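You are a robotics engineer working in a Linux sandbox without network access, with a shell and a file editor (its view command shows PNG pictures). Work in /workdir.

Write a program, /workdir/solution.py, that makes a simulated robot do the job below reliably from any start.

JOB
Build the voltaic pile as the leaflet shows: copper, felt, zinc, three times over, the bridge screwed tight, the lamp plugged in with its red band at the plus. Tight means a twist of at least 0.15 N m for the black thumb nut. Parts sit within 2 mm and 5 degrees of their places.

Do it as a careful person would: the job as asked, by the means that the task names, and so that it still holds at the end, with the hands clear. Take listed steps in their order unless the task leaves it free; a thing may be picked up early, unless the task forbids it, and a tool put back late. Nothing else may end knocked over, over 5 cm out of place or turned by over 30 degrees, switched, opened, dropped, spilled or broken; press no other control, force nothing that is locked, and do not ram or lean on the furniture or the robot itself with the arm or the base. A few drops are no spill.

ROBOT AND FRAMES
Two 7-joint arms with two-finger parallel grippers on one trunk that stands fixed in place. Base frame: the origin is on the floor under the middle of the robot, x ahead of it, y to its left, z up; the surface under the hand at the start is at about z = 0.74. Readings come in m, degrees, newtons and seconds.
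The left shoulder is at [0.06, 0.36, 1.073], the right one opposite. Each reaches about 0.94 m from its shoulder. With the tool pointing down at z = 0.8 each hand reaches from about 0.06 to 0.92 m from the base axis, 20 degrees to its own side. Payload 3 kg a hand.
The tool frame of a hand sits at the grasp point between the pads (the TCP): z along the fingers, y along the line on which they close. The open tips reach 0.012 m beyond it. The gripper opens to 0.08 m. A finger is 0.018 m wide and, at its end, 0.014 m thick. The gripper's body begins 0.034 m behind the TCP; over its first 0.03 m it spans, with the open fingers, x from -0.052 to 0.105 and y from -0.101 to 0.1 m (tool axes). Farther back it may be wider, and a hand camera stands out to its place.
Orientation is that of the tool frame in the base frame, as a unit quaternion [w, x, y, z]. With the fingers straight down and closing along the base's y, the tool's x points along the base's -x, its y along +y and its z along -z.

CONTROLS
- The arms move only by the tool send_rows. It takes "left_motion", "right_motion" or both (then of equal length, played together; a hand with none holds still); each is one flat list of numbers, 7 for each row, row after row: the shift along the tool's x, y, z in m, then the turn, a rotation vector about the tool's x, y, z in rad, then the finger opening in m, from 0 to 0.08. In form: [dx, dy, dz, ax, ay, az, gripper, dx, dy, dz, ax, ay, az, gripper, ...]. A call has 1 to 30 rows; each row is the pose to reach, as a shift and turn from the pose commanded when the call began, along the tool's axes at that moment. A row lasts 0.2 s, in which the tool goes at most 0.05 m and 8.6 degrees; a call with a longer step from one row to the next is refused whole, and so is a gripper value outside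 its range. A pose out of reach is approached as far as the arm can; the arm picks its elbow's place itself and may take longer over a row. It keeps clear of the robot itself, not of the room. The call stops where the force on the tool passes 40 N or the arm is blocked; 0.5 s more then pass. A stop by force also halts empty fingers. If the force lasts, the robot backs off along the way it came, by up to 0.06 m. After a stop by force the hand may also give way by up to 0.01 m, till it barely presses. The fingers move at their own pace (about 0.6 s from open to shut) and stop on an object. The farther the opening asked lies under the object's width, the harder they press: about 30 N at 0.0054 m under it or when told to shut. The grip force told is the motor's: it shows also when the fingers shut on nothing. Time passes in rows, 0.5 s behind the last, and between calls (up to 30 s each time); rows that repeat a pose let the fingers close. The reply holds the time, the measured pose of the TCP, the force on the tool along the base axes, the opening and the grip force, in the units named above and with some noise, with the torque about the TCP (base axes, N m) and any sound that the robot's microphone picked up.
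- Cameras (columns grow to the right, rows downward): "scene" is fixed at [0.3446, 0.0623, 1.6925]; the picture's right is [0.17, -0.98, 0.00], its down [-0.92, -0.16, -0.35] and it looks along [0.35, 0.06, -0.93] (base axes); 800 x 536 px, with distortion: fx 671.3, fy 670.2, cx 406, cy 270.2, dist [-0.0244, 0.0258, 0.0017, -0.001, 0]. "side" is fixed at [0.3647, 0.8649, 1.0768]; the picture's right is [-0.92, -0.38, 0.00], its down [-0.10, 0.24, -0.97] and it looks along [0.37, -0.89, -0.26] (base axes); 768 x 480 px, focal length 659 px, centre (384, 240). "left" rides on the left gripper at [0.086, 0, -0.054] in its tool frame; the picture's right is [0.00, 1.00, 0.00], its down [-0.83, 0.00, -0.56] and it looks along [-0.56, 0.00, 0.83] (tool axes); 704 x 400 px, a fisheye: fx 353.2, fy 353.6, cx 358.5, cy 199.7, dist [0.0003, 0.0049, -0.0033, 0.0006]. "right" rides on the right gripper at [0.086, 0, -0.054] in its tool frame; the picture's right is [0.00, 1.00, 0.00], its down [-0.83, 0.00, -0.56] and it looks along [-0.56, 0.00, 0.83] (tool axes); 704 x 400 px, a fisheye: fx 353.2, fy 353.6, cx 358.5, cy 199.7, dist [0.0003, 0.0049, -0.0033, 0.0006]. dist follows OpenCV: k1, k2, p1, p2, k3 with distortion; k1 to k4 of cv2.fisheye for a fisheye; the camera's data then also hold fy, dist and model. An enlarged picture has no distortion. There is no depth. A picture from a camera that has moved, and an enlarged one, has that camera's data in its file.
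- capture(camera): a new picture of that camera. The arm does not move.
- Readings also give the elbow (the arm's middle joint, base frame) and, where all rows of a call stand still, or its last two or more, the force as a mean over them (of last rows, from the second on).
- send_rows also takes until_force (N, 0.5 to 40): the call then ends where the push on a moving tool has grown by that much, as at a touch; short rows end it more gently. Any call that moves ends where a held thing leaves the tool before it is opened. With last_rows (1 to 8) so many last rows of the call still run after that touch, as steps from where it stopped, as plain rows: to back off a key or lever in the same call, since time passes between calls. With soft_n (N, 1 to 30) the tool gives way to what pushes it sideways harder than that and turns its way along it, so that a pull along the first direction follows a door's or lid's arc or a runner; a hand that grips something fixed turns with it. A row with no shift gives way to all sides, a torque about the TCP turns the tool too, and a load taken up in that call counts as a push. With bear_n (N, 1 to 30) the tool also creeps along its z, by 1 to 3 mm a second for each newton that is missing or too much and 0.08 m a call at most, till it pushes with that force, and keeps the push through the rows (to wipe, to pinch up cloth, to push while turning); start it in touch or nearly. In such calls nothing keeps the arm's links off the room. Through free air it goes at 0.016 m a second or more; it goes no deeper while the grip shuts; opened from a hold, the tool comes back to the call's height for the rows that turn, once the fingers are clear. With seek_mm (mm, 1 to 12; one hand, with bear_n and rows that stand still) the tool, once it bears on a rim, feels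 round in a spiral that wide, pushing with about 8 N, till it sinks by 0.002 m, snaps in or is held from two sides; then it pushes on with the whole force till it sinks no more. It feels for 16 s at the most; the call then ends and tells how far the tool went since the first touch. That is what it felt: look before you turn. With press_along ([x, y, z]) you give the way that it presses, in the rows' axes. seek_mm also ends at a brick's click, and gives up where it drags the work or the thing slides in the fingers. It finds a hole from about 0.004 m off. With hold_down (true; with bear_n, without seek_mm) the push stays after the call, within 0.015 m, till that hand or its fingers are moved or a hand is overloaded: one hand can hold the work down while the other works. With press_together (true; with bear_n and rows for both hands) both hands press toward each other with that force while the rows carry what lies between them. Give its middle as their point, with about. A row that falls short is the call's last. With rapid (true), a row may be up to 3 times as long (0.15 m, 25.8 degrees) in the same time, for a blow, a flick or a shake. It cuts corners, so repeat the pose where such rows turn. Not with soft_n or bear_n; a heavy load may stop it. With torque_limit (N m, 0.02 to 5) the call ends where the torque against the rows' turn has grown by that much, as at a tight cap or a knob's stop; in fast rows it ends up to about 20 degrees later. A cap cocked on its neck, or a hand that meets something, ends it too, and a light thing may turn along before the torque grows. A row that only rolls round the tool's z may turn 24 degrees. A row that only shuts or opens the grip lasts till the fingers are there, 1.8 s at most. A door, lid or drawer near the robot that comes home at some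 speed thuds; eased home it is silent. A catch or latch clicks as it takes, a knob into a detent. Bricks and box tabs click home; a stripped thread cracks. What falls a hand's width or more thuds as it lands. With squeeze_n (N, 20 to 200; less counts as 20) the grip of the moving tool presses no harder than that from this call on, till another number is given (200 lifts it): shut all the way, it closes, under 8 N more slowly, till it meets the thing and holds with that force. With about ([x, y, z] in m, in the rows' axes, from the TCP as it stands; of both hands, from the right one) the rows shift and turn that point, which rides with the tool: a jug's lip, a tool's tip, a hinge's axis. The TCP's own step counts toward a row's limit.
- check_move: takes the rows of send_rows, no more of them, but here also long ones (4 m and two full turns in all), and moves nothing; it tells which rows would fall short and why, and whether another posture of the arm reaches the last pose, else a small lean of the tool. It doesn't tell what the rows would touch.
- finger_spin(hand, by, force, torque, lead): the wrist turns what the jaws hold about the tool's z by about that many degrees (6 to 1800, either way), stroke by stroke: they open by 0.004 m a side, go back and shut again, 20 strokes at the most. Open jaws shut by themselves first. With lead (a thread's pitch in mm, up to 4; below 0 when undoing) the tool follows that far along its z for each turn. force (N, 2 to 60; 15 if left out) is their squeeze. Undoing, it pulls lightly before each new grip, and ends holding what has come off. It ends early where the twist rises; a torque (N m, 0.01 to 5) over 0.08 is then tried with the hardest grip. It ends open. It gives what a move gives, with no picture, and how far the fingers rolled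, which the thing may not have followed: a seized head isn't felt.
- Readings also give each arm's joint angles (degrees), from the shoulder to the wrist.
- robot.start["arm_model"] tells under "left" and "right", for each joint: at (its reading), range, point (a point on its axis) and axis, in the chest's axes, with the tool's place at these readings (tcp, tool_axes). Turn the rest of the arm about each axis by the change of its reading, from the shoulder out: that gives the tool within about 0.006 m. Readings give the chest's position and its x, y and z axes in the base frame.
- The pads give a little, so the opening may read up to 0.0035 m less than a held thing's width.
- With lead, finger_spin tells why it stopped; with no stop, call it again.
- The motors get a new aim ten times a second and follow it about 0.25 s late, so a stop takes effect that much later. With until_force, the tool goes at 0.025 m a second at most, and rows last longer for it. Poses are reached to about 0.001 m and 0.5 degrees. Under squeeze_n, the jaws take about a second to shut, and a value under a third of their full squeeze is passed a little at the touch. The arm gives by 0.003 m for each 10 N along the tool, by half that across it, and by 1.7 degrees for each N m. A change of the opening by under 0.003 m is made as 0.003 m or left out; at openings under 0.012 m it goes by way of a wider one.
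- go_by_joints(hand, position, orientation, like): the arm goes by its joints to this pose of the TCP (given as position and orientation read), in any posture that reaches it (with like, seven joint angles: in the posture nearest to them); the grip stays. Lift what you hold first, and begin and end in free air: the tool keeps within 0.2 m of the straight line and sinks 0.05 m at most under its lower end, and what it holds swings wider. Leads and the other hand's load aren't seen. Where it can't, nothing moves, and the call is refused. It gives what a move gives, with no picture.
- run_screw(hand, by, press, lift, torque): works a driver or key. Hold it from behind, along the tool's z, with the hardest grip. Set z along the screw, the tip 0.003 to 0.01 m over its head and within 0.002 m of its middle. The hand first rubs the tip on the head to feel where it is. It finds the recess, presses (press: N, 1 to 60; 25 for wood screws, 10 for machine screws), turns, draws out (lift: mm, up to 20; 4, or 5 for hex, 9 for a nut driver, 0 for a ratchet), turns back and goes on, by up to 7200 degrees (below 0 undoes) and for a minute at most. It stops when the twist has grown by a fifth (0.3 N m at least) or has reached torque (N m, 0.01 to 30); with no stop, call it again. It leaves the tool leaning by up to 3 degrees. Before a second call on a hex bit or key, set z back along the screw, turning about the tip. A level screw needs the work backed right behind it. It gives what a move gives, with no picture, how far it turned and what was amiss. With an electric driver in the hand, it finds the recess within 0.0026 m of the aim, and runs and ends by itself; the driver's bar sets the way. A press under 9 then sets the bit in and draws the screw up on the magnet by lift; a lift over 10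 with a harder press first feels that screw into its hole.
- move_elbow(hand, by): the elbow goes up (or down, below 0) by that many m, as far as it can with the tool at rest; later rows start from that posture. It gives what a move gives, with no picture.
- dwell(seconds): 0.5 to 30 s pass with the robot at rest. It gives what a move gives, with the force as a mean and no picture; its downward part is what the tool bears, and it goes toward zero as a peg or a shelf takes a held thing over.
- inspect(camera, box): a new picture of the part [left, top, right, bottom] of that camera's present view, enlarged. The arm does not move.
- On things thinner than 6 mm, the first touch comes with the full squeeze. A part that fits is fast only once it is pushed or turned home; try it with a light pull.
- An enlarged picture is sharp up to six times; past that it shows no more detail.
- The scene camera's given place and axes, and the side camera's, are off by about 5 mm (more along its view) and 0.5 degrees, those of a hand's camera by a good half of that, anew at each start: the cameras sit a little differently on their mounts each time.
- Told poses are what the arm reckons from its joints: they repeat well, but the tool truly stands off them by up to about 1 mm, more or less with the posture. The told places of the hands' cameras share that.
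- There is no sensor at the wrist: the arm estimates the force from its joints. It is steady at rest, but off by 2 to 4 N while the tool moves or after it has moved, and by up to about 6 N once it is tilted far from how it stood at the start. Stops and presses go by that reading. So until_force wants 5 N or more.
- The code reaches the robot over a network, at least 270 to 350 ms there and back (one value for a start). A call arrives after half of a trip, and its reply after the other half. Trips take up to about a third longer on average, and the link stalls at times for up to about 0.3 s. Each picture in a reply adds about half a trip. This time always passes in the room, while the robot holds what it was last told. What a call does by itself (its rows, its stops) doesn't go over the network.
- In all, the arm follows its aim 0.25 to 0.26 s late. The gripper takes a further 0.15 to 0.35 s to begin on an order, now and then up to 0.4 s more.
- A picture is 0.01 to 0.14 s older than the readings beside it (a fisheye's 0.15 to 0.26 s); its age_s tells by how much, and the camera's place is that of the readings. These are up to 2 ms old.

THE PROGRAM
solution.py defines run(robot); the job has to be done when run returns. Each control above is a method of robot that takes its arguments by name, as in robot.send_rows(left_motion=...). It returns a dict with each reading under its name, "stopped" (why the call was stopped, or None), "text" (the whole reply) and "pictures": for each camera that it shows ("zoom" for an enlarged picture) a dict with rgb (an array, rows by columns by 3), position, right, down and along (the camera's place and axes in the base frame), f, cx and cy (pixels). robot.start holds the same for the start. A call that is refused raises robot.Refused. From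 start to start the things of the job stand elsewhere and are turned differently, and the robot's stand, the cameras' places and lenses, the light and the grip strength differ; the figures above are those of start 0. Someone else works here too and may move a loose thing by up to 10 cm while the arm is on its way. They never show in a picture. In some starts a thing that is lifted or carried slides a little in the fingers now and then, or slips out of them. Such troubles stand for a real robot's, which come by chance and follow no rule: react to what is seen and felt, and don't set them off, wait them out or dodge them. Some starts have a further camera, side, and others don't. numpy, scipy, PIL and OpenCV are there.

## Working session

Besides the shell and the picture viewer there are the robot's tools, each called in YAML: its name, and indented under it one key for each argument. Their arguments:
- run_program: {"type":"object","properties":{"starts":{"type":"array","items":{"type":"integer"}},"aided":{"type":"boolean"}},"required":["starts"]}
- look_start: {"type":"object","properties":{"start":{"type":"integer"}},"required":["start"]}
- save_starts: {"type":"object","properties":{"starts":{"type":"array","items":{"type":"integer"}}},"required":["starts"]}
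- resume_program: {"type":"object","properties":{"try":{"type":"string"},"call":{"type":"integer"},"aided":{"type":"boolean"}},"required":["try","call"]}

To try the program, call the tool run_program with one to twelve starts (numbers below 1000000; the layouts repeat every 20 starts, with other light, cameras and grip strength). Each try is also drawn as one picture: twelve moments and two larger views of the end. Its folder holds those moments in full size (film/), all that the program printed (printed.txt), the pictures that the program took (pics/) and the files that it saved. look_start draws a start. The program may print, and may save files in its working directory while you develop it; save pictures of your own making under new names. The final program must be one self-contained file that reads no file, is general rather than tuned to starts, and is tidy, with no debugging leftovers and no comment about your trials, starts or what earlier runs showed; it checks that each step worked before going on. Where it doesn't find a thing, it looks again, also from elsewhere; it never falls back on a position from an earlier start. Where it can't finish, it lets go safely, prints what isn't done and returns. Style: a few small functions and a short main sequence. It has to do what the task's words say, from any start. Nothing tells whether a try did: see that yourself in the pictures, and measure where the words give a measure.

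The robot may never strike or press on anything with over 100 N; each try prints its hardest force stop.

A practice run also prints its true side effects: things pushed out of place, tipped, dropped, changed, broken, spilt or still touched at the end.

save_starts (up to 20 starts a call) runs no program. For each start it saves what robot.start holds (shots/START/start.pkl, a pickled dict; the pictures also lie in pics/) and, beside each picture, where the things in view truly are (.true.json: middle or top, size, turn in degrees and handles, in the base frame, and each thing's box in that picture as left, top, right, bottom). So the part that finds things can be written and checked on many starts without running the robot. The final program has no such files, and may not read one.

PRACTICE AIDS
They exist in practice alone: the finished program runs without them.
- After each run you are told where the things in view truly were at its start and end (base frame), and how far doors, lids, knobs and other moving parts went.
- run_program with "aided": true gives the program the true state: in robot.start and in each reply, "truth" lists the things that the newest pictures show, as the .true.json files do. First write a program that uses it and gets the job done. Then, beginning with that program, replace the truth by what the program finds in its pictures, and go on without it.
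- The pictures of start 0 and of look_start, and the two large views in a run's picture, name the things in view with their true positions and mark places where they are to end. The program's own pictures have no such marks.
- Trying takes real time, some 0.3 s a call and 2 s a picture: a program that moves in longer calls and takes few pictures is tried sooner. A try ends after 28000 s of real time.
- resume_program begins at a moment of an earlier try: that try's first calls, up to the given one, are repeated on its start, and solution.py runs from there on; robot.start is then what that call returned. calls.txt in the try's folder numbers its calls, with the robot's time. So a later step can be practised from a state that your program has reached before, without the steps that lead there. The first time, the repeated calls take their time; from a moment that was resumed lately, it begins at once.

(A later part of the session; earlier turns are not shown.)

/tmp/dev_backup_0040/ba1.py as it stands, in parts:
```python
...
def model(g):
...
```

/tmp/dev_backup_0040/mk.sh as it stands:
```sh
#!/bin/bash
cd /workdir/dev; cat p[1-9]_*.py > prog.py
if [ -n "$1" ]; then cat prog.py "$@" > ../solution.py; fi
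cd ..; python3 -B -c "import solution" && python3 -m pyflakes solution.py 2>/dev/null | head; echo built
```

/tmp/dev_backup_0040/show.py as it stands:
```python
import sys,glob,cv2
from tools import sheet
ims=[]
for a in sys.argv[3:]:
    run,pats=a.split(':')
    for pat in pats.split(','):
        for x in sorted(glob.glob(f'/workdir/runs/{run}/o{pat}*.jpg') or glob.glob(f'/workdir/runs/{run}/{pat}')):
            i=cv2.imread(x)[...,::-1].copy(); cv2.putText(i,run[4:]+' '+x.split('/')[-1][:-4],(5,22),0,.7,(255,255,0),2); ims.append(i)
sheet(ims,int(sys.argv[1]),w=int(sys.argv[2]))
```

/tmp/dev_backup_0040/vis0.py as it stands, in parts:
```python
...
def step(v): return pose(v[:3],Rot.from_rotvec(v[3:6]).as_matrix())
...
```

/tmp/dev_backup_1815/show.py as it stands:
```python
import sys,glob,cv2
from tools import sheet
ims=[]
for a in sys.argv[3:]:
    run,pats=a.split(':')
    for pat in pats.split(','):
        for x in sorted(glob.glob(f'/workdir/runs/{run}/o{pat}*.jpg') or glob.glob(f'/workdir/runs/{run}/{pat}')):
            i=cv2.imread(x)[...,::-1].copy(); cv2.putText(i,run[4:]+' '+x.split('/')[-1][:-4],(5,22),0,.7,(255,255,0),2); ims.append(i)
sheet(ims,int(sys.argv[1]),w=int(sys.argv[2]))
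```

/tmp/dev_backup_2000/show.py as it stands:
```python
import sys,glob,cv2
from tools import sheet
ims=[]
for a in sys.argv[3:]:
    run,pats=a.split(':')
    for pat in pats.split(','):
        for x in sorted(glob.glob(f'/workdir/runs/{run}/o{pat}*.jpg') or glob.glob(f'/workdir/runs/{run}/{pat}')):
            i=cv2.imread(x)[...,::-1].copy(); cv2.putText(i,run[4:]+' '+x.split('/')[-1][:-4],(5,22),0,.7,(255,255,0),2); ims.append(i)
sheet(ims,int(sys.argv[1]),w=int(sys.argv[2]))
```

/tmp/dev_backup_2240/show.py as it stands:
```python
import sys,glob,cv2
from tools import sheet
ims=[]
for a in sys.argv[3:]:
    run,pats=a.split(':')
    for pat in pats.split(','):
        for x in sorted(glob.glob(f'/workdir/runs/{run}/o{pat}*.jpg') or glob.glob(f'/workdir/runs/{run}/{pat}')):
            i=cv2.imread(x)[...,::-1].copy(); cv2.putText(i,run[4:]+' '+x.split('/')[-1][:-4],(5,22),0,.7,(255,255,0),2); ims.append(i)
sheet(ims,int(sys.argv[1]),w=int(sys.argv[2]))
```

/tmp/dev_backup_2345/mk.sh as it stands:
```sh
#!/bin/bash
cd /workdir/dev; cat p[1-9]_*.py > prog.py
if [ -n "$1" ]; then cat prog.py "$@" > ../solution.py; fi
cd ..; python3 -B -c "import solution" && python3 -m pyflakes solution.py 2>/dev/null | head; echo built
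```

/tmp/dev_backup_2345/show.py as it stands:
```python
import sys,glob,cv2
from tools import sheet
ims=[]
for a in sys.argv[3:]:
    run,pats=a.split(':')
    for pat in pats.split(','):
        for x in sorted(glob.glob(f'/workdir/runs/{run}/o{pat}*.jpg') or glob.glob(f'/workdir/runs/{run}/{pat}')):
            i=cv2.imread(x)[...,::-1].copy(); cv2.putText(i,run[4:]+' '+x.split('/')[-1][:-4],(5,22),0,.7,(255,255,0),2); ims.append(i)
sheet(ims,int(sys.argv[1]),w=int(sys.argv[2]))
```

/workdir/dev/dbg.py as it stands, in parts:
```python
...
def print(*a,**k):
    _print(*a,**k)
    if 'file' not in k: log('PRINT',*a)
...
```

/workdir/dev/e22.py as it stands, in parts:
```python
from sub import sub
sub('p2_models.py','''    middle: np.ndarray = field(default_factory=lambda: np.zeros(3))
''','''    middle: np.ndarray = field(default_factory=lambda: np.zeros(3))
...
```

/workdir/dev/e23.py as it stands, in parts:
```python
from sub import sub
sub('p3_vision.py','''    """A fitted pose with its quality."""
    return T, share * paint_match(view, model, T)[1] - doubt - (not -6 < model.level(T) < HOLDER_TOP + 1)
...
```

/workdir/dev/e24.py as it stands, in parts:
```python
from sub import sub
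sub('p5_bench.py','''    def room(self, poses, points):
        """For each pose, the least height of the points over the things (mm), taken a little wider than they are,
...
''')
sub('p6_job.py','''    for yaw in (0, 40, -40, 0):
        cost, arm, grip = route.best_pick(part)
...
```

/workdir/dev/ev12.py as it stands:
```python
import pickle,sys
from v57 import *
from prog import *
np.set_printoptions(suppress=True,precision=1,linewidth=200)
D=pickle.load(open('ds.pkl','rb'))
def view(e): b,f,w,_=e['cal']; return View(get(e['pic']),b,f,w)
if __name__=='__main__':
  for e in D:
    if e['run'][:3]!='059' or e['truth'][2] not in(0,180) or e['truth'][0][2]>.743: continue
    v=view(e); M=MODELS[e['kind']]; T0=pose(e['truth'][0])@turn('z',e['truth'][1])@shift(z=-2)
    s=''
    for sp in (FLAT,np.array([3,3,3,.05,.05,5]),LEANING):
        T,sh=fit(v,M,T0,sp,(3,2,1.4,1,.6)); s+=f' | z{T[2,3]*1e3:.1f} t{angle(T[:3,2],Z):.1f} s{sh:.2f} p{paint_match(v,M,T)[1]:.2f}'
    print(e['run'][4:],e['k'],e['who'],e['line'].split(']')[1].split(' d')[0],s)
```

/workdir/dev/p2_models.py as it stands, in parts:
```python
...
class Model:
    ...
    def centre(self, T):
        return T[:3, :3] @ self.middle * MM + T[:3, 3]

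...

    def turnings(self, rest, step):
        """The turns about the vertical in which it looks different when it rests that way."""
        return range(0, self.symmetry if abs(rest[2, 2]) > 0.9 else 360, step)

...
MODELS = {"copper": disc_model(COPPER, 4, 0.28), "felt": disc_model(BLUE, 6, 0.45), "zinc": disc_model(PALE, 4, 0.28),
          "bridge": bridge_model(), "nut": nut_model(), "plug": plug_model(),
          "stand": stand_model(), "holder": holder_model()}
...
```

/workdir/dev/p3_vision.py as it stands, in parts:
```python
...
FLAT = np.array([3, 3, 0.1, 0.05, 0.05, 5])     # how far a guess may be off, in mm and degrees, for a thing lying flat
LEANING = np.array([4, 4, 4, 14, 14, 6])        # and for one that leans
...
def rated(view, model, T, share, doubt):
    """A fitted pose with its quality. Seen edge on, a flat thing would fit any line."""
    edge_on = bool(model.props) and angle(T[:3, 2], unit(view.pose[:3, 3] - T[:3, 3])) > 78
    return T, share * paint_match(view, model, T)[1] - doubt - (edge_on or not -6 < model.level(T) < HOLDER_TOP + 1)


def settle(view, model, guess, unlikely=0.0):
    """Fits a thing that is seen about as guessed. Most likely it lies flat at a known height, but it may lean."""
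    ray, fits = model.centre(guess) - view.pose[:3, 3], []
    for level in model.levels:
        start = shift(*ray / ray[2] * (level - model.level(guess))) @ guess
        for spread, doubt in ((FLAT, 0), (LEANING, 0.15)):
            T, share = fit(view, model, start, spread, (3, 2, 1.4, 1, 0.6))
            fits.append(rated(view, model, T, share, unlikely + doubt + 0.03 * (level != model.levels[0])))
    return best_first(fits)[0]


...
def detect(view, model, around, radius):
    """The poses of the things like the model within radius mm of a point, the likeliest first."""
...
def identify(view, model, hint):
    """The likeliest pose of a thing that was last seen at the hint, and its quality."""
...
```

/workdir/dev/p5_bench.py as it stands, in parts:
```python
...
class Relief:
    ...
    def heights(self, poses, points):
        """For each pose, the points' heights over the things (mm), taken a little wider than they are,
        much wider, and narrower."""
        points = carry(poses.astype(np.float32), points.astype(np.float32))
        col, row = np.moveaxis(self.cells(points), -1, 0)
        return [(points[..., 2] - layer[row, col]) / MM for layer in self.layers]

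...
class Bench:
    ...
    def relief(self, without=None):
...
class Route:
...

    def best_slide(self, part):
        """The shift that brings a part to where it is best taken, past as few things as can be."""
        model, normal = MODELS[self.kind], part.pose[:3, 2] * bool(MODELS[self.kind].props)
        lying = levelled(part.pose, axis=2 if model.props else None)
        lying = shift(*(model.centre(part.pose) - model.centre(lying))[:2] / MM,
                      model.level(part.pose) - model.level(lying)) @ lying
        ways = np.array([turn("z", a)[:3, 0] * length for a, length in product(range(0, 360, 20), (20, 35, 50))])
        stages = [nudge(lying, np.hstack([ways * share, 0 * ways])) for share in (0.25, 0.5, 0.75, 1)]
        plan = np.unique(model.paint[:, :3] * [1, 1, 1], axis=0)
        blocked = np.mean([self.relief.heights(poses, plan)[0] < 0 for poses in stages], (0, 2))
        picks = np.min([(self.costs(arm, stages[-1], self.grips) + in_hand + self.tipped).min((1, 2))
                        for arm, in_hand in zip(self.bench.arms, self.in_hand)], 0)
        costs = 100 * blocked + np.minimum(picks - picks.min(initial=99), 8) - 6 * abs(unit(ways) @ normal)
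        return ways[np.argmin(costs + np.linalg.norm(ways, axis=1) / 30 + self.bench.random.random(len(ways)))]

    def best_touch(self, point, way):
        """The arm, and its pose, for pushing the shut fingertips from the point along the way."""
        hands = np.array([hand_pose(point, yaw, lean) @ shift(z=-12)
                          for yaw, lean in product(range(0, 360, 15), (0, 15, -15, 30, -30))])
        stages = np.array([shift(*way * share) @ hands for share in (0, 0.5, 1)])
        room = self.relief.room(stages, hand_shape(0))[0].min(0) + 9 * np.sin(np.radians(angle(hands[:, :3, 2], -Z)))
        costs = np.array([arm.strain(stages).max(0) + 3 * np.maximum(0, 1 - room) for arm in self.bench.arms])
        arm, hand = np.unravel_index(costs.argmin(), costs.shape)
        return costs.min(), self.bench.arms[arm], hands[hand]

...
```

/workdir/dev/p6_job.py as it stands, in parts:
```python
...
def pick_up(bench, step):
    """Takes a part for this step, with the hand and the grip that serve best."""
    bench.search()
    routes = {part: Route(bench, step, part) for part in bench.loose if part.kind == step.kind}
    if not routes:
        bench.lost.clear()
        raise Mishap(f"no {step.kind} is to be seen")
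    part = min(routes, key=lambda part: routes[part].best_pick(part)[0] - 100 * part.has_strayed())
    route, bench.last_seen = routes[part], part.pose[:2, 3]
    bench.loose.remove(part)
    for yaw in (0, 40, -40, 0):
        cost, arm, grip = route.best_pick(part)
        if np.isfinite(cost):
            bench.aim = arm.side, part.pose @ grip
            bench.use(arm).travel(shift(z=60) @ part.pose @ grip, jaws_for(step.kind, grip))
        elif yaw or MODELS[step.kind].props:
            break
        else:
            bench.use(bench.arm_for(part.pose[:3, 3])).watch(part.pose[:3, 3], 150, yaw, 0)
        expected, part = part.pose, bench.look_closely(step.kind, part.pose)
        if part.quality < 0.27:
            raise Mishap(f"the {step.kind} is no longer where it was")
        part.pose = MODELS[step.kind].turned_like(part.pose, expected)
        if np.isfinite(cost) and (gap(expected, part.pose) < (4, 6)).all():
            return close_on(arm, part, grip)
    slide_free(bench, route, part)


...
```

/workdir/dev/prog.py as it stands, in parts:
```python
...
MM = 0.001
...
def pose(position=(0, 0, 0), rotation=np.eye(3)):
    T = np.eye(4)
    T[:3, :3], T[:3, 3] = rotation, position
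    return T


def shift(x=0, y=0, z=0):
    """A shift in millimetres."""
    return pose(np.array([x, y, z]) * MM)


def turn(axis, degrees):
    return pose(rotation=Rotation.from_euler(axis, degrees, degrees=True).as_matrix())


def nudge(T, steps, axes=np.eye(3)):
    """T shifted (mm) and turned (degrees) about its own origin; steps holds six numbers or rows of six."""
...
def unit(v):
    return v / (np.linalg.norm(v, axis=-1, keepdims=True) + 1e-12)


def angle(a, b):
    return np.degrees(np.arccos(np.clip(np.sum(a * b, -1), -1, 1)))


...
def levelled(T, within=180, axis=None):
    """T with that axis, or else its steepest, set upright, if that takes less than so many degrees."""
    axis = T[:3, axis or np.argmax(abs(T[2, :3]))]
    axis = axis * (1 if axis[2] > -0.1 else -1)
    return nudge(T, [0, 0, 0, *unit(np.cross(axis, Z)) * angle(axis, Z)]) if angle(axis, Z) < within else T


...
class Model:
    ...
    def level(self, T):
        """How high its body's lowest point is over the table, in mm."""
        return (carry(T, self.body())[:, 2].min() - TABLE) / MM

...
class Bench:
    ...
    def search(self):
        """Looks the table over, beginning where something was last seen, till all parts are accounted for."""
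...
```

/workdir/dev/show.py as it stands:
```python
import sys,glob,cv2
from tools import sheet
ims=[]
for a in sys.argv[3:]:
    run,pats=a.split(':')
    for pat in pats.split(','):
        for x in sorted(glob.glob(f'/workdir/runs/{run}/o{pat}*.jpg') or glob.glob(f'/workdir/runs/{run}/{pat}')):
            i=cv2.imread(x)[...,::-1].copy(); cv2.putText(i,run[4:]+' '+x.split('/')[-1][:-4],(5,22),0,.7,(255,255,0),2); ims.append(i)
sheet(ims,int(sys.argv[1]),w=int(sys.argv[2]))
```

View /workdir/v/a.png

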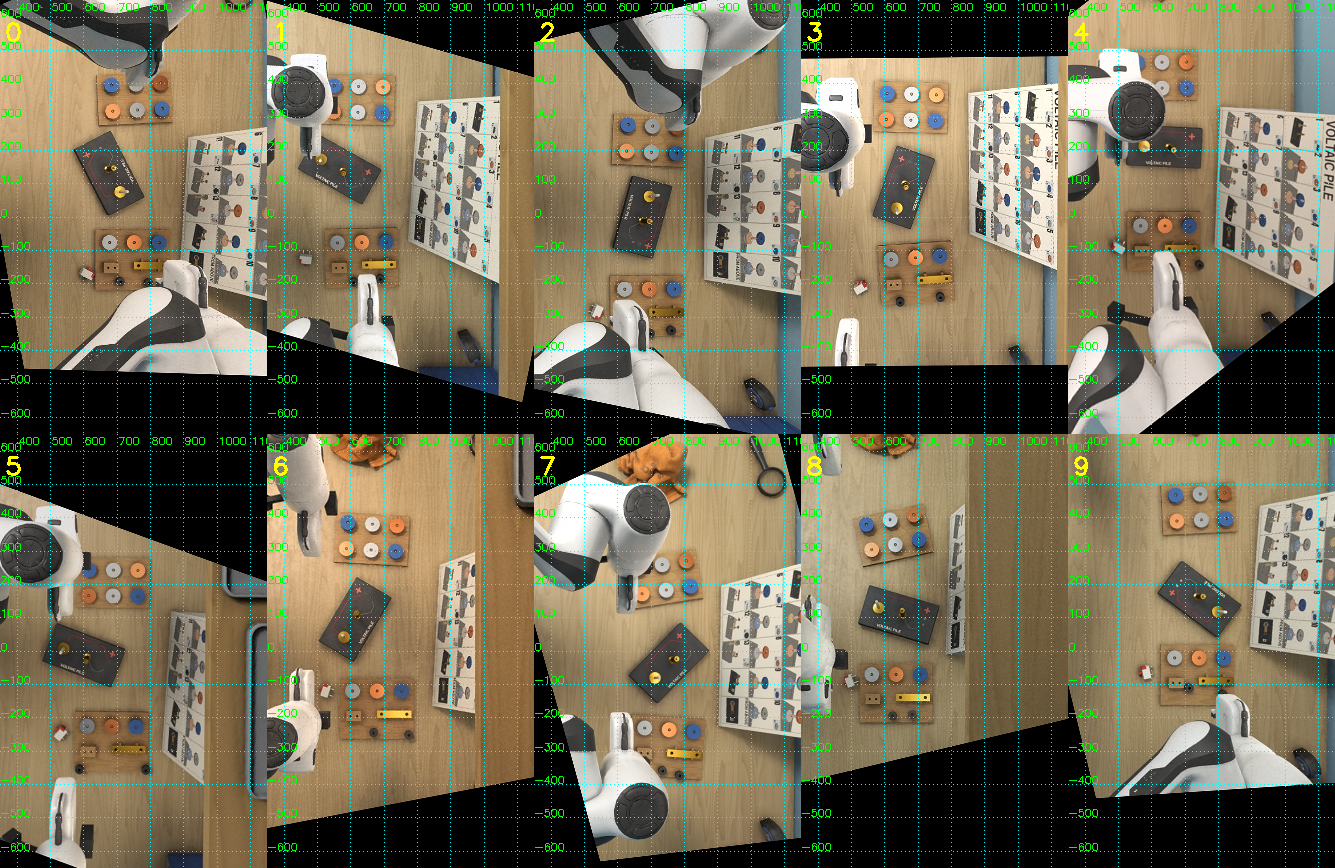

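View /workdir/v/b.png

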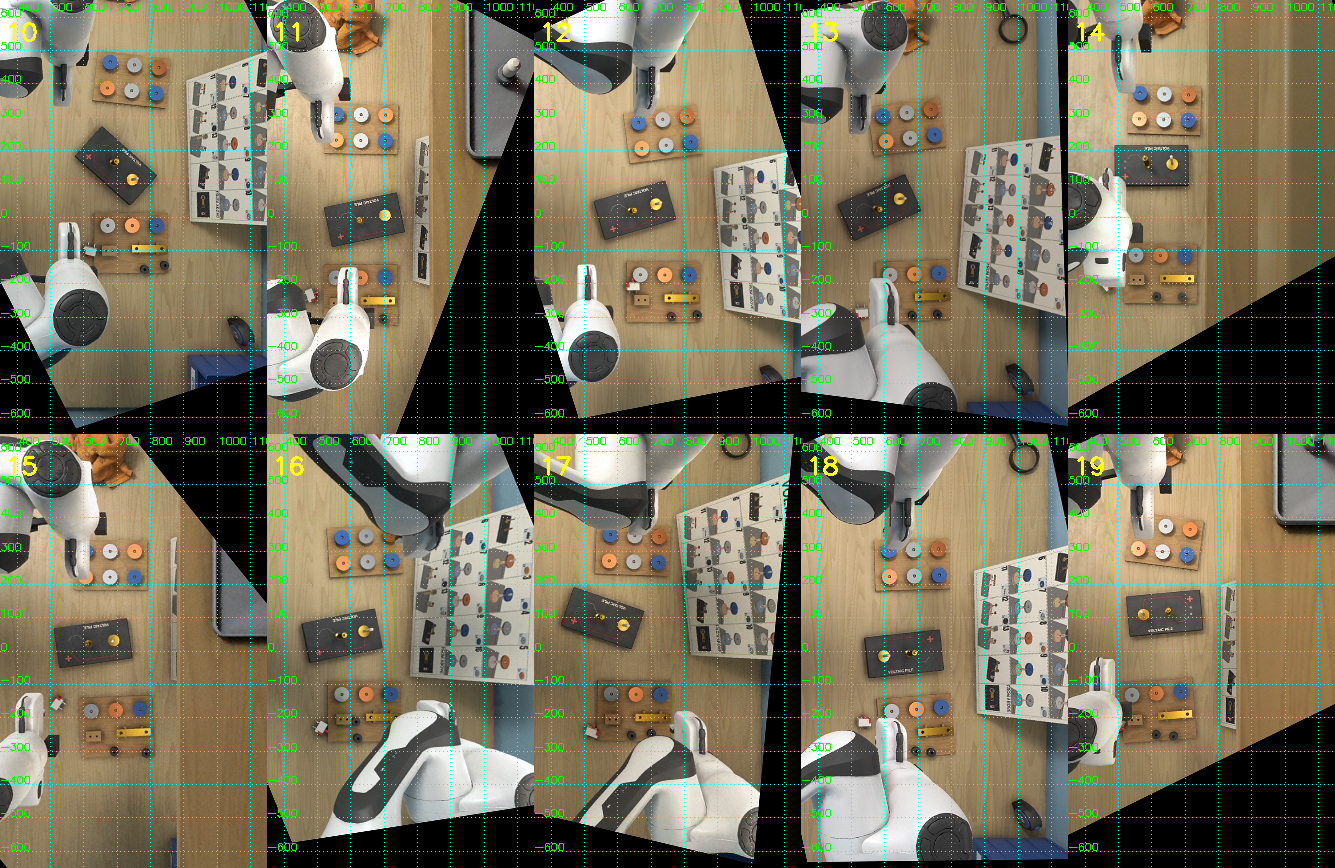

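```bash
cd /workdir/dev; python3 - <<'E'
import re
def sub(f,a,b):
    s=open(f).read(); assert s.count(a)==1,(f,a,s.count(a)); open(f,'w').write(s.replace(a,b))
sub('p2_models.py','''    def turnings(self, rest, step):''','''    def edge_on(self, T, direction):
        """Whether it is a flat thing that shows little more than its edge in that direction."""
        return bool(self.props) and angle(T[:3, 2], direction) > 78

    def turnings(self, rest, step):''')
sub('p3_vision.py','''    edge_on = bool(model.props) and angle(T[:3, 2], unit(view.pose[:3, 3] - T[:3, 3])) > 78
''','''    edge_on = model.edge_on(T, unit(view.pose[:3, 3] - T[:3, 3]))
''')
sub('p3_vision.py','''    ray, fits = model.centre(guess) - view.pose[:3, 3], []
''','''    ray, fits = model.centre(guess) - view.pose[:3, 3], []
    leans = 0.1 < abs(guess[2, 2]) < 0.9
''')
sub('p3_vision.py','((FLAT, 0), (LEANING, 0.15))','((FLAT, 0.15 * leans), (LEANING, 0.15))')
sub('p6_job.py','elif yaw or MODELS[step.kind].props:','elif yaw or MODELS[step.kind].edge_on(part.pose, Z):')
E
./mk.sh; cat > ev13.py <<'E'
from ev12 import *
import re,collections,multiprocessing as mp
def one(e):
    v=view(e); M=MODELS[e['kind']]; m=re.search(r'\[([^\]]*)\] y(\S+) t(\S+) q(\S+)',e['line']); c=np.array(e['truth'][0])
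    r=detect(v,M,c,60)
    if not r: return e,None,0
    T,q=identify(v,M,r[0]); return e,T,q
if __name__=='__main__':
    E=[e for e in D if e['kind'] in sys.argv[1].split(',') and e['who']!='pick_up'][::int(sys.argv[2])]; cnt=collections.Counter()
    for e,T,q in mp.Pool(2).imap(one,E):
        M=MODELS[e['kind']]; tt=e['truth'][2]; tt=min(tt,180-tt); 
        if T is None: print(e['run'][2:],e['k'],e['kind'],e['truth'][:3],'NONE'); cnt['none']+=1; continue
        t=angle(T[:3,2],Z); t=min(t,180-t); err=(M.centre(T)-e['truth'][0])*1e3
        bad=abs(t-tt)>15 or np.linalg.norm(err)>8 or q<.45; cnt['bad' if bad else 'meh' if abs(t-tt)>4 else 'ok']+=1
        if bad: print(e['run'][2:],e['k'],e['kind'],e['truth'][:3],'t%.0f q%.2f'%(t,q),err,'| was',e['line'].split(']')[1].split(' p')[0])
    print(cnt)
E
time python3 ev13.py bridge 1
```

```text
built
7_start13 93 bridge ([0.732, -0.151, 0.75], 70.0, 0) t0 q0.29 [-3.3  0.   8.5] | was  y69.6 t0.0 q0.28
7_start13 96 bridge ([0.732, -0.151, 0.75], 70.0, 0) t0 q0.27 [ 1.4  2.4 -8. ] | was  y69.7 t0.0 q0.27
7_start13 131 bridge ([0.732, -0.151, 0.75], 70.0, 0) NONE
7_start13 138 bridge ([0.732, -0.151, 0.75], 70.0, 0) t0 q0.53 [ 0.3  1.1 -8. ] | was  y69.6 t0.0 q0.53
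7_start13 197 bridge ([0.732, -0.151, 0.75], 70.0, 0) NONE
7_start13 200 bridge ([0.732, -0.151, 0.75], 70.0, 0) t0 q0.27 [ 1.3  2.3 -8. ] | was  y69.7 t0.0 q0.27
7_start13 237 bridge ([0.732, -0.151, 0.75], 70.0, 0) NONE
7_start13 246 bridge ([0.732, -0.151, 0.75], 70.0, 0) t0 q0.53 [ 0.5  1.  -8. ] | was  y69.7 t0.0 q0.53
7_start13 307 bridge ([0.732, -0.151, 0.75], 70.0, 0) t0 q0.30 [-0.4  1.4 -0. ] | was  y69.8 t0.0 q0.29
7_start13 310 bridge ([0.732, -0.151, 0.75], 70.0, 0) t0 q0.27 [ 1.4  2.3 -8. ] | was  y69.7 t0.0 q0.27
7_start13 344 bridge ([0.732, -0.151, 0.75], 70.0, 0) NONE
7_start13 354 bridge ([0.732, -0.151, 0.75], 70.0, 0) t0 q0.52 [ 0.3  1.  -8. ] | was  y69.6 t0.0 q0.52
7_start13 417 bridge ([0.732, -0.151, 0.75], 70.0, 0) NONE
7_start13 420 bridge ([0.732, -0.151, 0.75], 70.0, 0) t0 q0.26 [ 1.4  2.4 -8. ] | was  y69.7 t0.0 q0.26
7_start13 457 bridge ([0.732, -0.151, 0.75], 70.0, 0) NONE
7_start13 468 bridge ([0.732, -0.151, 0.75], 70.0, 0) t0 q0.52 [ 0.5  1.1 -8. ] | was  y69.6 t0.0 q0.52
7_start13 527 bridge ([0.732, -0.151, 0.75], 70.0, 0) NONE
7_start13 530 bridge ([0.732, -0.151, 0.75], 70.0, 0) NONE
7_start13 563 bridge ([0.732, -0.151, 0.75], 70.0, 0) NONE
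7_start13 575 bridge ([0.732, -0.151, 0.75], 70.0, 0) t0 q0.54 [ 0.2  1.2 -8. ] | was  y69.6 t0.0 q0.54
7_start13 635 bridge ([0.732, -0.151, 0.75], 70.0, 0) NONE
7_start13 638 bridge ([0.732, -0.151, 0.75], 70.0, 0) NONE
7_start13 675 bridge ([0.732, -0.151, 0.75], 70.0, 0) NONE
7_start13 684 bridge ([0.732, -0.151, 0.75], 70.0, 0) t0 q0.54 [ 0.5  1.  -8. ] | was  y69.6 t0.0 q0.54
7_start19 98 bridge ([0.652, -0.1, 0.75], -91.0, 0) t0 q0.27 [ 0.4  6.2 -8. ] | was  y89.1 t0.0 q0.43
7_start19 646 bridge ([0.657, -0.097, 0.75], -87.0, 0) t0 q0.72 [ 0.6 -3.2 -8. ] | was  y93.0 t0.0 q0.77
7_start19 810 bridge ([0.681, -0.199, 0.75], -73.0, 0) t0 q0.77 [ 0.4 -0.5 -8. ] | was  y106.4 t0.0 q0.74
7_start19 821 bridge ([0.681, -0.199, 0.75], -73.0, 0) t0 q0.76 [ 0.4 -0.1 -8. ] | was  y106.4 t0.0 q0.73
7_start19 832 bridge ([0.681, -0.199, 0.75], -73.0, 0) t0 q0.76 [ 0.2  0.  -8. ] | was  y106.4 t0.0 q0.75
7_start19 844 bridge ([0.681, -0.199, 0.75], -73.0, 0) t0 q0.74 [ 0.9 -2.2 -8. ] | was  y106.4 t0.0 q0.74
7_start19 856 bridge ([0.681, -0.199, 0.75], -73.0, 0) t0 q0.72 [ 0.9 -2.4 -8. ] | was  y106.4 t0.0 q0.73
7_start19 867 bridge ([0.681, -0.199, 0.75], -73.0, 0) t0 q0.74 [ 0.9 -2.4 -8. ] | was  y106.4 t0.0 q0.73
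7_start4 99 bridge ([0.664, 0.03, 0.746], -14.0, 169) t0 q0.37 [-0.4  0.5 -4. ] | was  y166.3 t0.0 q0.37
7_start4 102 bridge ([0.664, 0.03, 0.746], -14.0, 169) t12 q0.36 [-0.5  0.3 -0.7] | was  y165.9 t12.4 q0.36
7_start4 105 bridge ([0.664, 0.03, 0.746], -14.0, 169) t0 q0.36 [-0.2  0.8 -4. ] | was  y166.4 t0.0 q0.37
7_start4 134 bridge ([0.664, 0.03, 0.746], -14.0, 169) t0 q0.35 [ 0.  -1.5 -4. ] | was  y164.7 t0.0 q0.35
7_start4 191 bridge ([0.664, 0.03, 0.746], -14.0, 169) t0 q0.37 [-0.5  0.6 -4. ] | was  y166.3 t0.0 q0.37
7_start4 194 bridge ([0.664, 0.03, 0.746], -14.0, 169) t12 q0.36 [-0.5  0.2 -0.6] | was  y165.9 t12.5 q0.36
7_start4 197 bridge ([0.664, 0.03, 0.746], -14.0, 169) t0 q0.37 [ 0.1  0.8 -4. ] | was  y166.4 t0.0 q0.33
7_start4 228 bridge ([0.664, 0.03, 0.746], -14.0, 169) t0 q0.34 [-0.1 -1.3 -4. ] | was  y164.9 t50.0 q0.36
7_start4 288 bridge ([0.664, 0.03, 0.746], -14.0, 169) t0 q0.37 [-0.6  0.6 -4. ] | was  y166.4 t0.0 q0.36
7_start4 291 bridge ([0.664, 0.03, 0.746], -14.0, 169) t12 q0.35 [-0.7  0.3 -0.5] | was  y165.9 t12.4 q0.36
7_start4 295 bridge ([0.664, 0.03, 0.746], -14.0, 169) t0 q0.37 [-0.2  0.7 -4. ] | was  y166.4 t0.0 q0.37
7_start4 323 bridge ([0.664, 0.03, 0.746], -14.0, 169) t0 q0.36 [-0.  -1.4 -4. ] | was  y164.7 t0.0 q0.36
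7_start4 379 bridge ([0.664, 0.03, 0.746], -14.0, 169) t0 q0.37 [-0.3  0.6 -4. ] | was  y166.3 t0.0 q0.37
7_start4 382 bridge ([0.664, 0.03, 0.746], -14.0, 169) t12 q0.35 [-0.7  0.3 -0.6] | was  y165.9 t12.3 q0.36
7_start4 385 bridge ([0.664, 0.03, 0.746], -14.0, 169) t0 q0.37 [-0.1  0.8 -4. ] | was  y166.4 t0.0 q0.37
7_start4 415 bridge ([0.664, 0.03, 0.746], -14.0, 169) t0 q0.36 [ 0.2 -1.4 -4. ] | was  y164.7 t0.0 q0.36
7_start4 473 bridge ([0.664, 0.03, 0.746], -14.0, 169) t0 q0.37 [-0.5  0.4 -4. ] | was  y166.4 t0.0 q0.37
7_start4 476 bridge ([0.664, 0.03, 0.746], -14.0, 169) t12 q0.35 [-0.5  0.2 -0.8] | was  y165.9 t12.4 q0.35
7_start4 479 bridge ([0.664, 0.03, 0.746], -14.0, 169) t0 q0.38 [-0.   0.6 -4. ] | was  y166.4 t0.0 q0.38
7_start4 510 bridge ([0.664, 0.03, 0.746], -14.0, 169) t0 q0.37 [-0.1 -1.6 -4. ] | was  y164.7 t0.0 q0.37
7_start4 568 bridge ([0.664, 0.03, 0.746], -14.0, 169) t0 q0.37 [-0.6  0.7 -4. ] | was  y166.3 t0.0 q0.37
7_start4 571 bridge ([0.664, 0.03, 0.746], -14.0, 169) t12 q0.35 [-0.8  0.3 -0.7] | was  y165.9 t12.3 q0.34
7_start4 574 bridge ([0.664, 0.03, 0.746], -14.0, 169) t0 q0.38 [-0.3  0.9 -4. ] | was  y166.4 t0.0 q0.38
7_start4 605 bridge ([0.664, 0.03, 0.746], -14.0, 169) t0 q0.36 [-0.2 -1.5 -4. ] | was  y164.7 t0.0 q0.36
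7_start8 99 bridge ([0.677, -0.128, 0.759], -21.0, 0) t0 q0.74 [-1.3 -0.6 -9. ] | was  y159.0 t0.0 q0.74
7_start8 247 bridge ([0.672, -0.115, 0.755], 92.0, 27) t0 q0.68 [ 0.3 -1.  -5. ] | was  y92.2 t25.9 q0.68
7_start8 251 bridge ([0.672, -0.115, 0.755], 92.0, 27) t0 q0.69 [ 0.2 -0.9 -5. ] | was  y91.8 t0.0 q0.69
9_start1 300 bridge ([0.67, -0.128, 0.759], -36.0, 180) t0 q0.76 [ 2.3 -0.4 -9. ] | was  y143.7 t0.0 q0.76
9_start16 287 bridge ([0.65, -0.041, 0.742], -36.0, 180) t0 q0.65 [-2.8 -1.2  8. ] | was  y143.4 t5.4 q0.66
9_start16 385 bridge ([0.645, -0.159, 0.75], 66.0, 180) t0 q0.72 [ 0.3 -1.9 -8. ] | was  y66.3 t0.0 q0.72
9_start16 439 bridge ([0.654, -0.07, 0.751], 89.0, 168) t0 q0.65 [ 0.9 -0.6 -9. ] | was  y89.0 t0.0 q0.65
9_start16 623 bridge ([0.665, -0.104, 0.75], -94.0, 180) t0 q0.66 [ 0.5 -2.  -8. ] | was  y85.9 t0.0 q0.65
9_start16 643 bridge ([0.642, -0.092, 0.75], -177.0, 180) t0 q0.78 [-0.7 -1.  -8. ] | was  y3.3 t0.0 q0.78
9_start16 683 bridge ([0.624, -0.184, 0.759], 60.0, 80) t62 q0.53 [ 0.9 -1.3 -7.4] | was  y58.2 t63.6 q0.50
9_start16 840 bridge ([0.673, -0.198, 0.755], -96.0, 28) t0 q0.66 [ 1.1 -0.1  3.5] | was  y83.9 t0.0 q0.66
9_start16 878 bridge ([0.684, -0.192, 0.75], -97.0, 180) t0 q0.76 [ 1.  -0.9 -8. ] | was  y83.3 t0.0 q0.76
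9_start8 449 bridge ([0.645, 0.004, 0.742], 150.0, 0) t0 q0.60 [-2.7 -2.   8. ] | was  y149.5 t39.5 q0.61
9_start8 523 bridge ([0.578, 0.01, 0.742], 150.0, 0) t18 q0.65 [-0.  -0.4 -1.7] | was  y149.1 t6.2 q0.65
9_start8 592 bridge ([0.672, -0.099, 0.75], -67.0, 180) t0 q0.74 [ 0.4 -1.7 -8. ] | was  y113.5 t0.0 q0.74
9_start8 743 bridge ([0.772, -0.113, 0.742], 73.0, 180) t14 q0.62 [-2.3 -2.5  7.8] | was  y73.0 t13.8 q0.62
9_start8 759 bridge ([0.776, -0.131, 0.742], 73.0, 180) t13 q0.60 [-2.5 -2.4  8.8] | was  y73.0 t0.0 q0.73
9_start8 804 bridge ([0.77, -0.111, 0.742], 73.0, 180) t10 q0.63 [-2.  -2.5  7.5] | was  y73.4 t12.9 q0.63
Counter({'ok': 77, 'bad': 62, 'meh': 32, 'none': 12})
real	4m9.441s
user	8m6.907s
sys	0m2.481s
```

```bash
cd /workdir/dev; python3 show.py 4 380 057_start13:093,096,131,138 057_start4:099,102,105,134; grep -E "fit (scan|pick_up) bridge|PRINT" ../runs/057_start13/log.txt | sed -n 2,14p | cut -c1-150
```

```text
[78 190s]   fit pick_up bridge [ 746.6 -233.3  756.5] y1.7 t0.0 q0.95 p1.00 d [-0.2  0.2 -0.   0.   0.   0. ]
[93 219s]   fit scan bridge [ 731.5 -149.7  748. ] y69.6 t0.0 q0.28 p0.59 d [-2.5 -0.9  8.   0.   0.  -0.2]
[96 228s]   fit scan bridge [ 732.1 -148.8  747.9] y69.7 t0.0 q0.27 p0.61 d [-1.4 -0.2  7.9 -0.   0.  -0.1]
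[127 336s]   fit scan bridge [ 731.6 -150.   748. ] y69.6 t0.0 q0.48 p0.78 d [ 0.2  0.2 -0.  -0.   0.   0. ]
[131 348s]   fit scan bridge [ 732.5 -154.5  756.5] y69.6 t0.0 q0.23 p0.53 d [ 0.8 -8.5 16.5 -0.  -0.  -0.1]
[138 380s]   fit scan bridge [ 731.9 -148.5  747.9] y69.6 t0.0 q0.53 p0.68 d [-0.5  1.5  7.9 -0.  -0.  -0.1]
[193 543s] PRINT Step 1: no bridge is to be seen.
[197 555s]   fit scan bridge [ 731.6 -149.4  748. ] y69.6 t0.0 q0.30 p0.59 d [-2.5 -0.7  8.  -0.   0.  -0.2]
[200 565s]   fit scan bridge [ 732.  -148.8  747.9] y69.7 t0.0 q0.27 p0.62 d [-1.3 -0.1  7.9 -0.   0.  -0.1]
[233 663s]   fit scan bridge [ 731.5 -150.1  748. ] y69.6 t0.0 q0.46 p0.74 d [ 0.2  0.1 -0.  -0.   0.   0. ]
[237 674s]   fit scan bridge [ 732.  -149.9  748. ] y69.6 t0.0 q0.21 p0.56 d [ 0.2  0.1 -0.  -0.   0.   0. ]
[246 704s]   fit scan bridge [ 732.  -148.6  747.9] y69.7 t0.0 q0.53 p0.67 d [-0.5  1.5  7.9 -0.   0.  -0.1]
[303 869s] PRINT Step 1: no bridge is to be seen.
```

View /workdir/v/a.png

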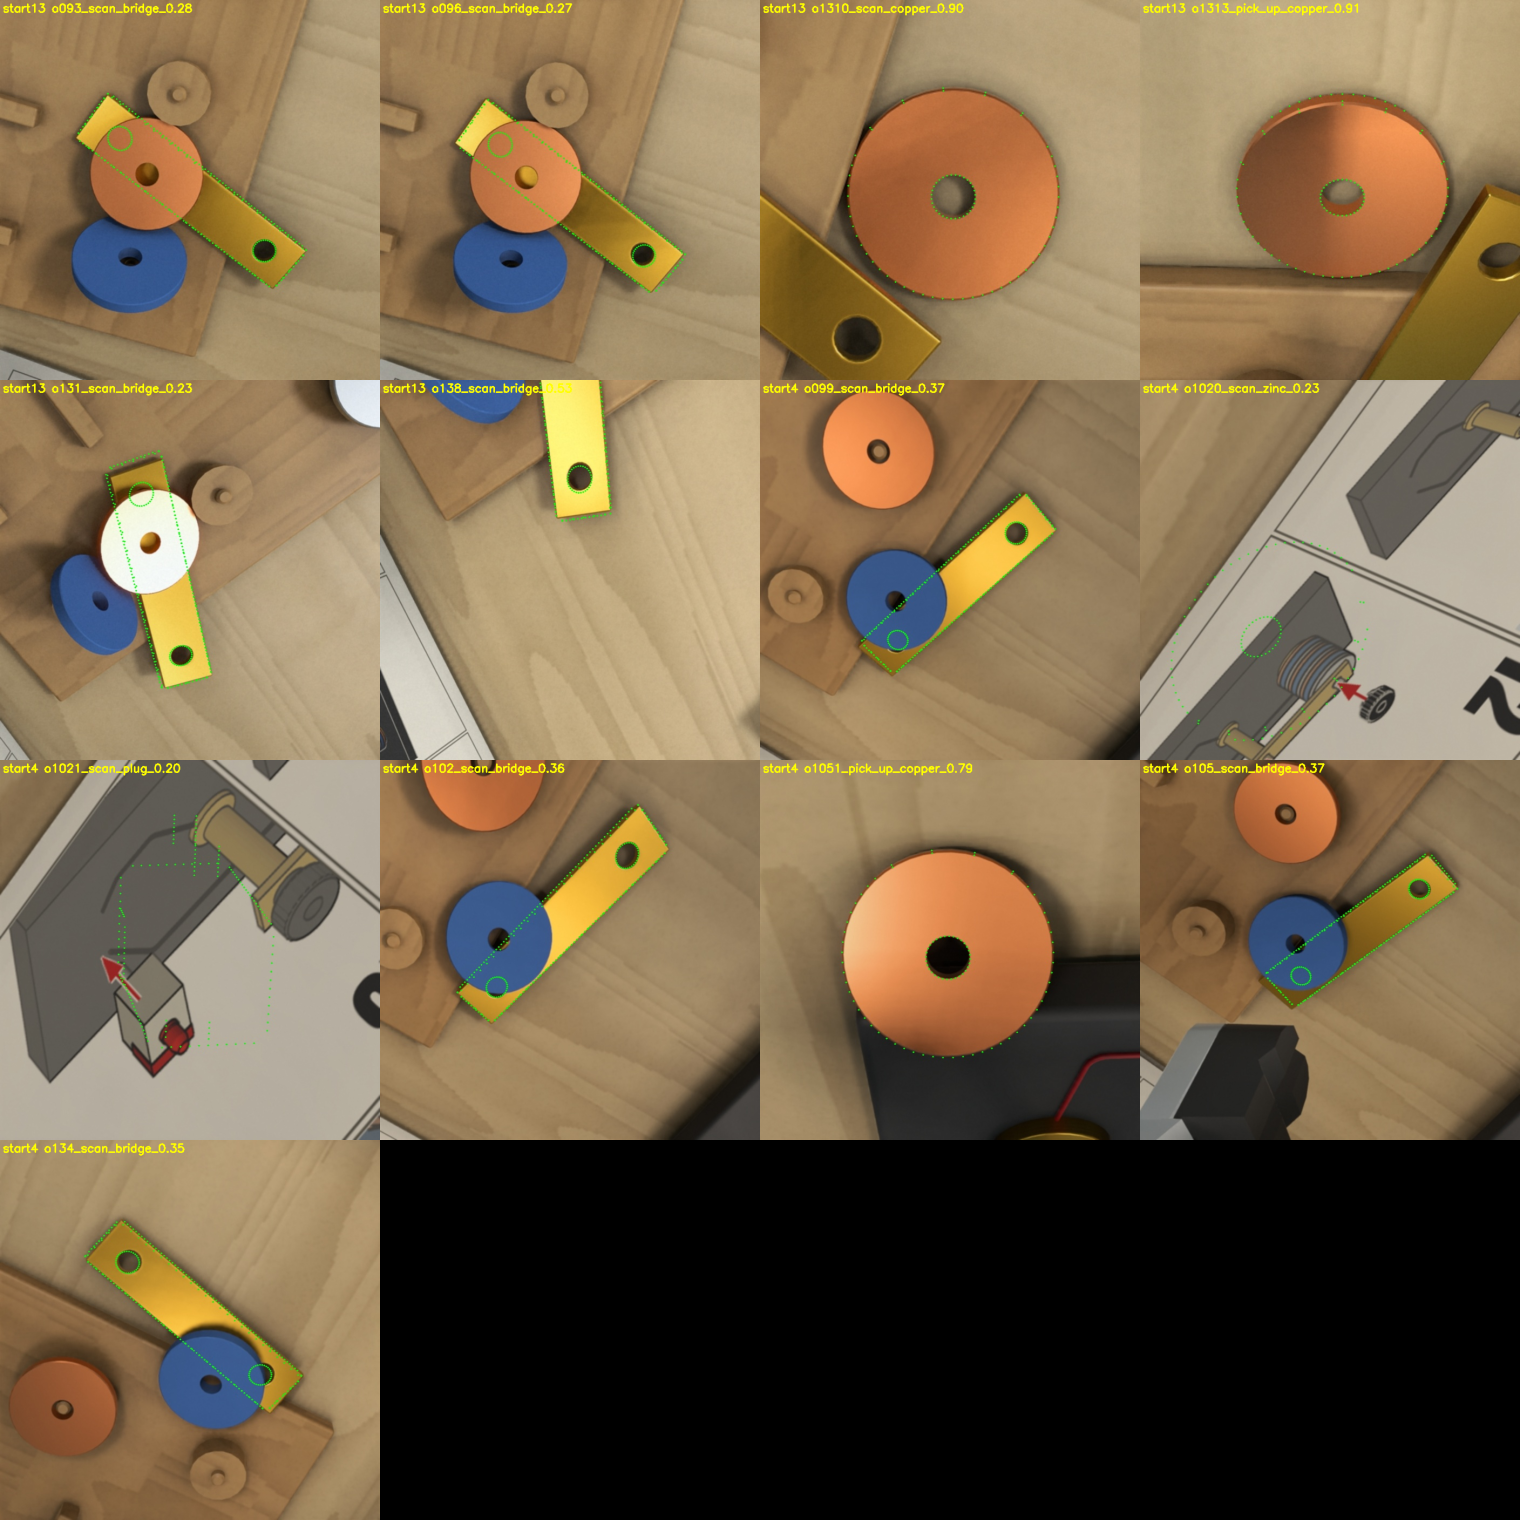

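```bash
cd /workdir/dev; python3 - <<'E'
s=open('p5_bench.py').read()
a=s.index('    def best_slide'); b=s.index('    def best_touch')
s=s[:a]+'''    def best_slide(self, part):
        """The shift that brings a part to where it is best taken, or else nearer, past as few things as can be."""
        model = MODELS[self.kind]
        lying, downhill = (levelled(part.pose, axis=2), part.pose[:3, 2]) if model.props else (part.pose, Z)
        lying = shift(*(model.centre(part.pose) - model.centre(lying))[:2] / MM,
                      model.level(part.pose) - model.level(lying)) @ lying
        ways = np.array([turn("z", a)[:3, 0] * length for a, length in product(range(0, 360, 20), (20, 40, 60, 90))])
        stages = [nudge(lying, np.hstack([ways * share, 0 * ways])) for share in np.arange(1, 7) / 6]
        blocked = np.mean([self.relief.heights(poses, model.paint[:, :3])[0] < 0 for poses in stages], (0, 2))
        picks = np.min([(self.costs(arm, stages[-1], self.grips) + in_hand + self.tipped).min((1, 2))
                        for arm, in_hand in zip(self.bench.arms, self.in_hand)], 0)
        picks = np.minimum(picks - min(picks.min(), 1000), 10 + ways[:, 0] / 20)
        costs = 100 * blocked + picks - 6 * abs(unit(ways) @ downhill) + np.linalg.norm(ways, axis=1) / 30
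        return ways[np.argmin(costs + self.bench.random.random(len(ways)))]

'''+s[b:]
open('p5_bench.py','w').write(s)
E
./mk.sh; sed -i 's/^cases=.*/cases=[(1,[0.699,-0.157,0.756],122,-35),(1,[0.73,-0.149,0.75],79,0),(16,[0.6,-0.029,0.742],19,0),(19,[0.681,-0.199,0.75],-73,0),(2,[0.644,-0.14,0.742],-10,0),(8,[0.792,-0.088,0.742],73,0),(8,[0.725,-0.155,0.755],-87,-26),(1,[.689,-.062,.759],71,90),(1,[.771,-.15,.742],84,0),(8,[.645,.004,.742],150,0),(8,[.613,.083,.762],-13,0),(16,[.578,-.04,.742],0,0)]/' t4.py; python3 t4.py
```

```text
built
1 -35 pick inf [-45.   -77.94   0.  ] touch 0.0 right 45.0 0.0 1.1s
1 0 pick inf [ -6.95 -39.39   0.  ] touch 0.2 right 15.0 0.0 0.4s
16 0 pick inf [-84.57 -30.78   0.  ] touch 0.0 right 75.0 0.0 0.8s
19 0 pick inf [-30.    51.96   0.  ] touch 0.3 right -0.0 0.0 0.9s
2 0 pick inf [-15.32 -12.86   0.  ] touch 0.0 left -90.0 0.0 0.7s
8 0 pick inf [-18.79   6.84   0.  ] touch 0.2 right 15.0 0.0 0.4s
8 -26 pick inf [18.79 -6.84  0.  ] touch 0.2 right 15.0 0.0 0.7s
1 90 pick inf [-18.79   6.84   0.  ] touch 0.0 left -75.0 0.0 0.6s
1 0 pick inf [-3.47 19.7   0.  ] touch 0.2 right 15.0 0.0 0.4s
8 0 pick 2.763175614017314 [-60.   0.   0.] touch 0.0 left -75.0 0.0 0.9s
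8 0 pick 3.4317856327955862 [-10.   -17.32   0.  ] touch 0.0 right 75.0 0.0 0.8s
16 0 pick inf [-84.57 -30.78   0.  ] touch 0.0 right 75.0 0.0 0.8s
```

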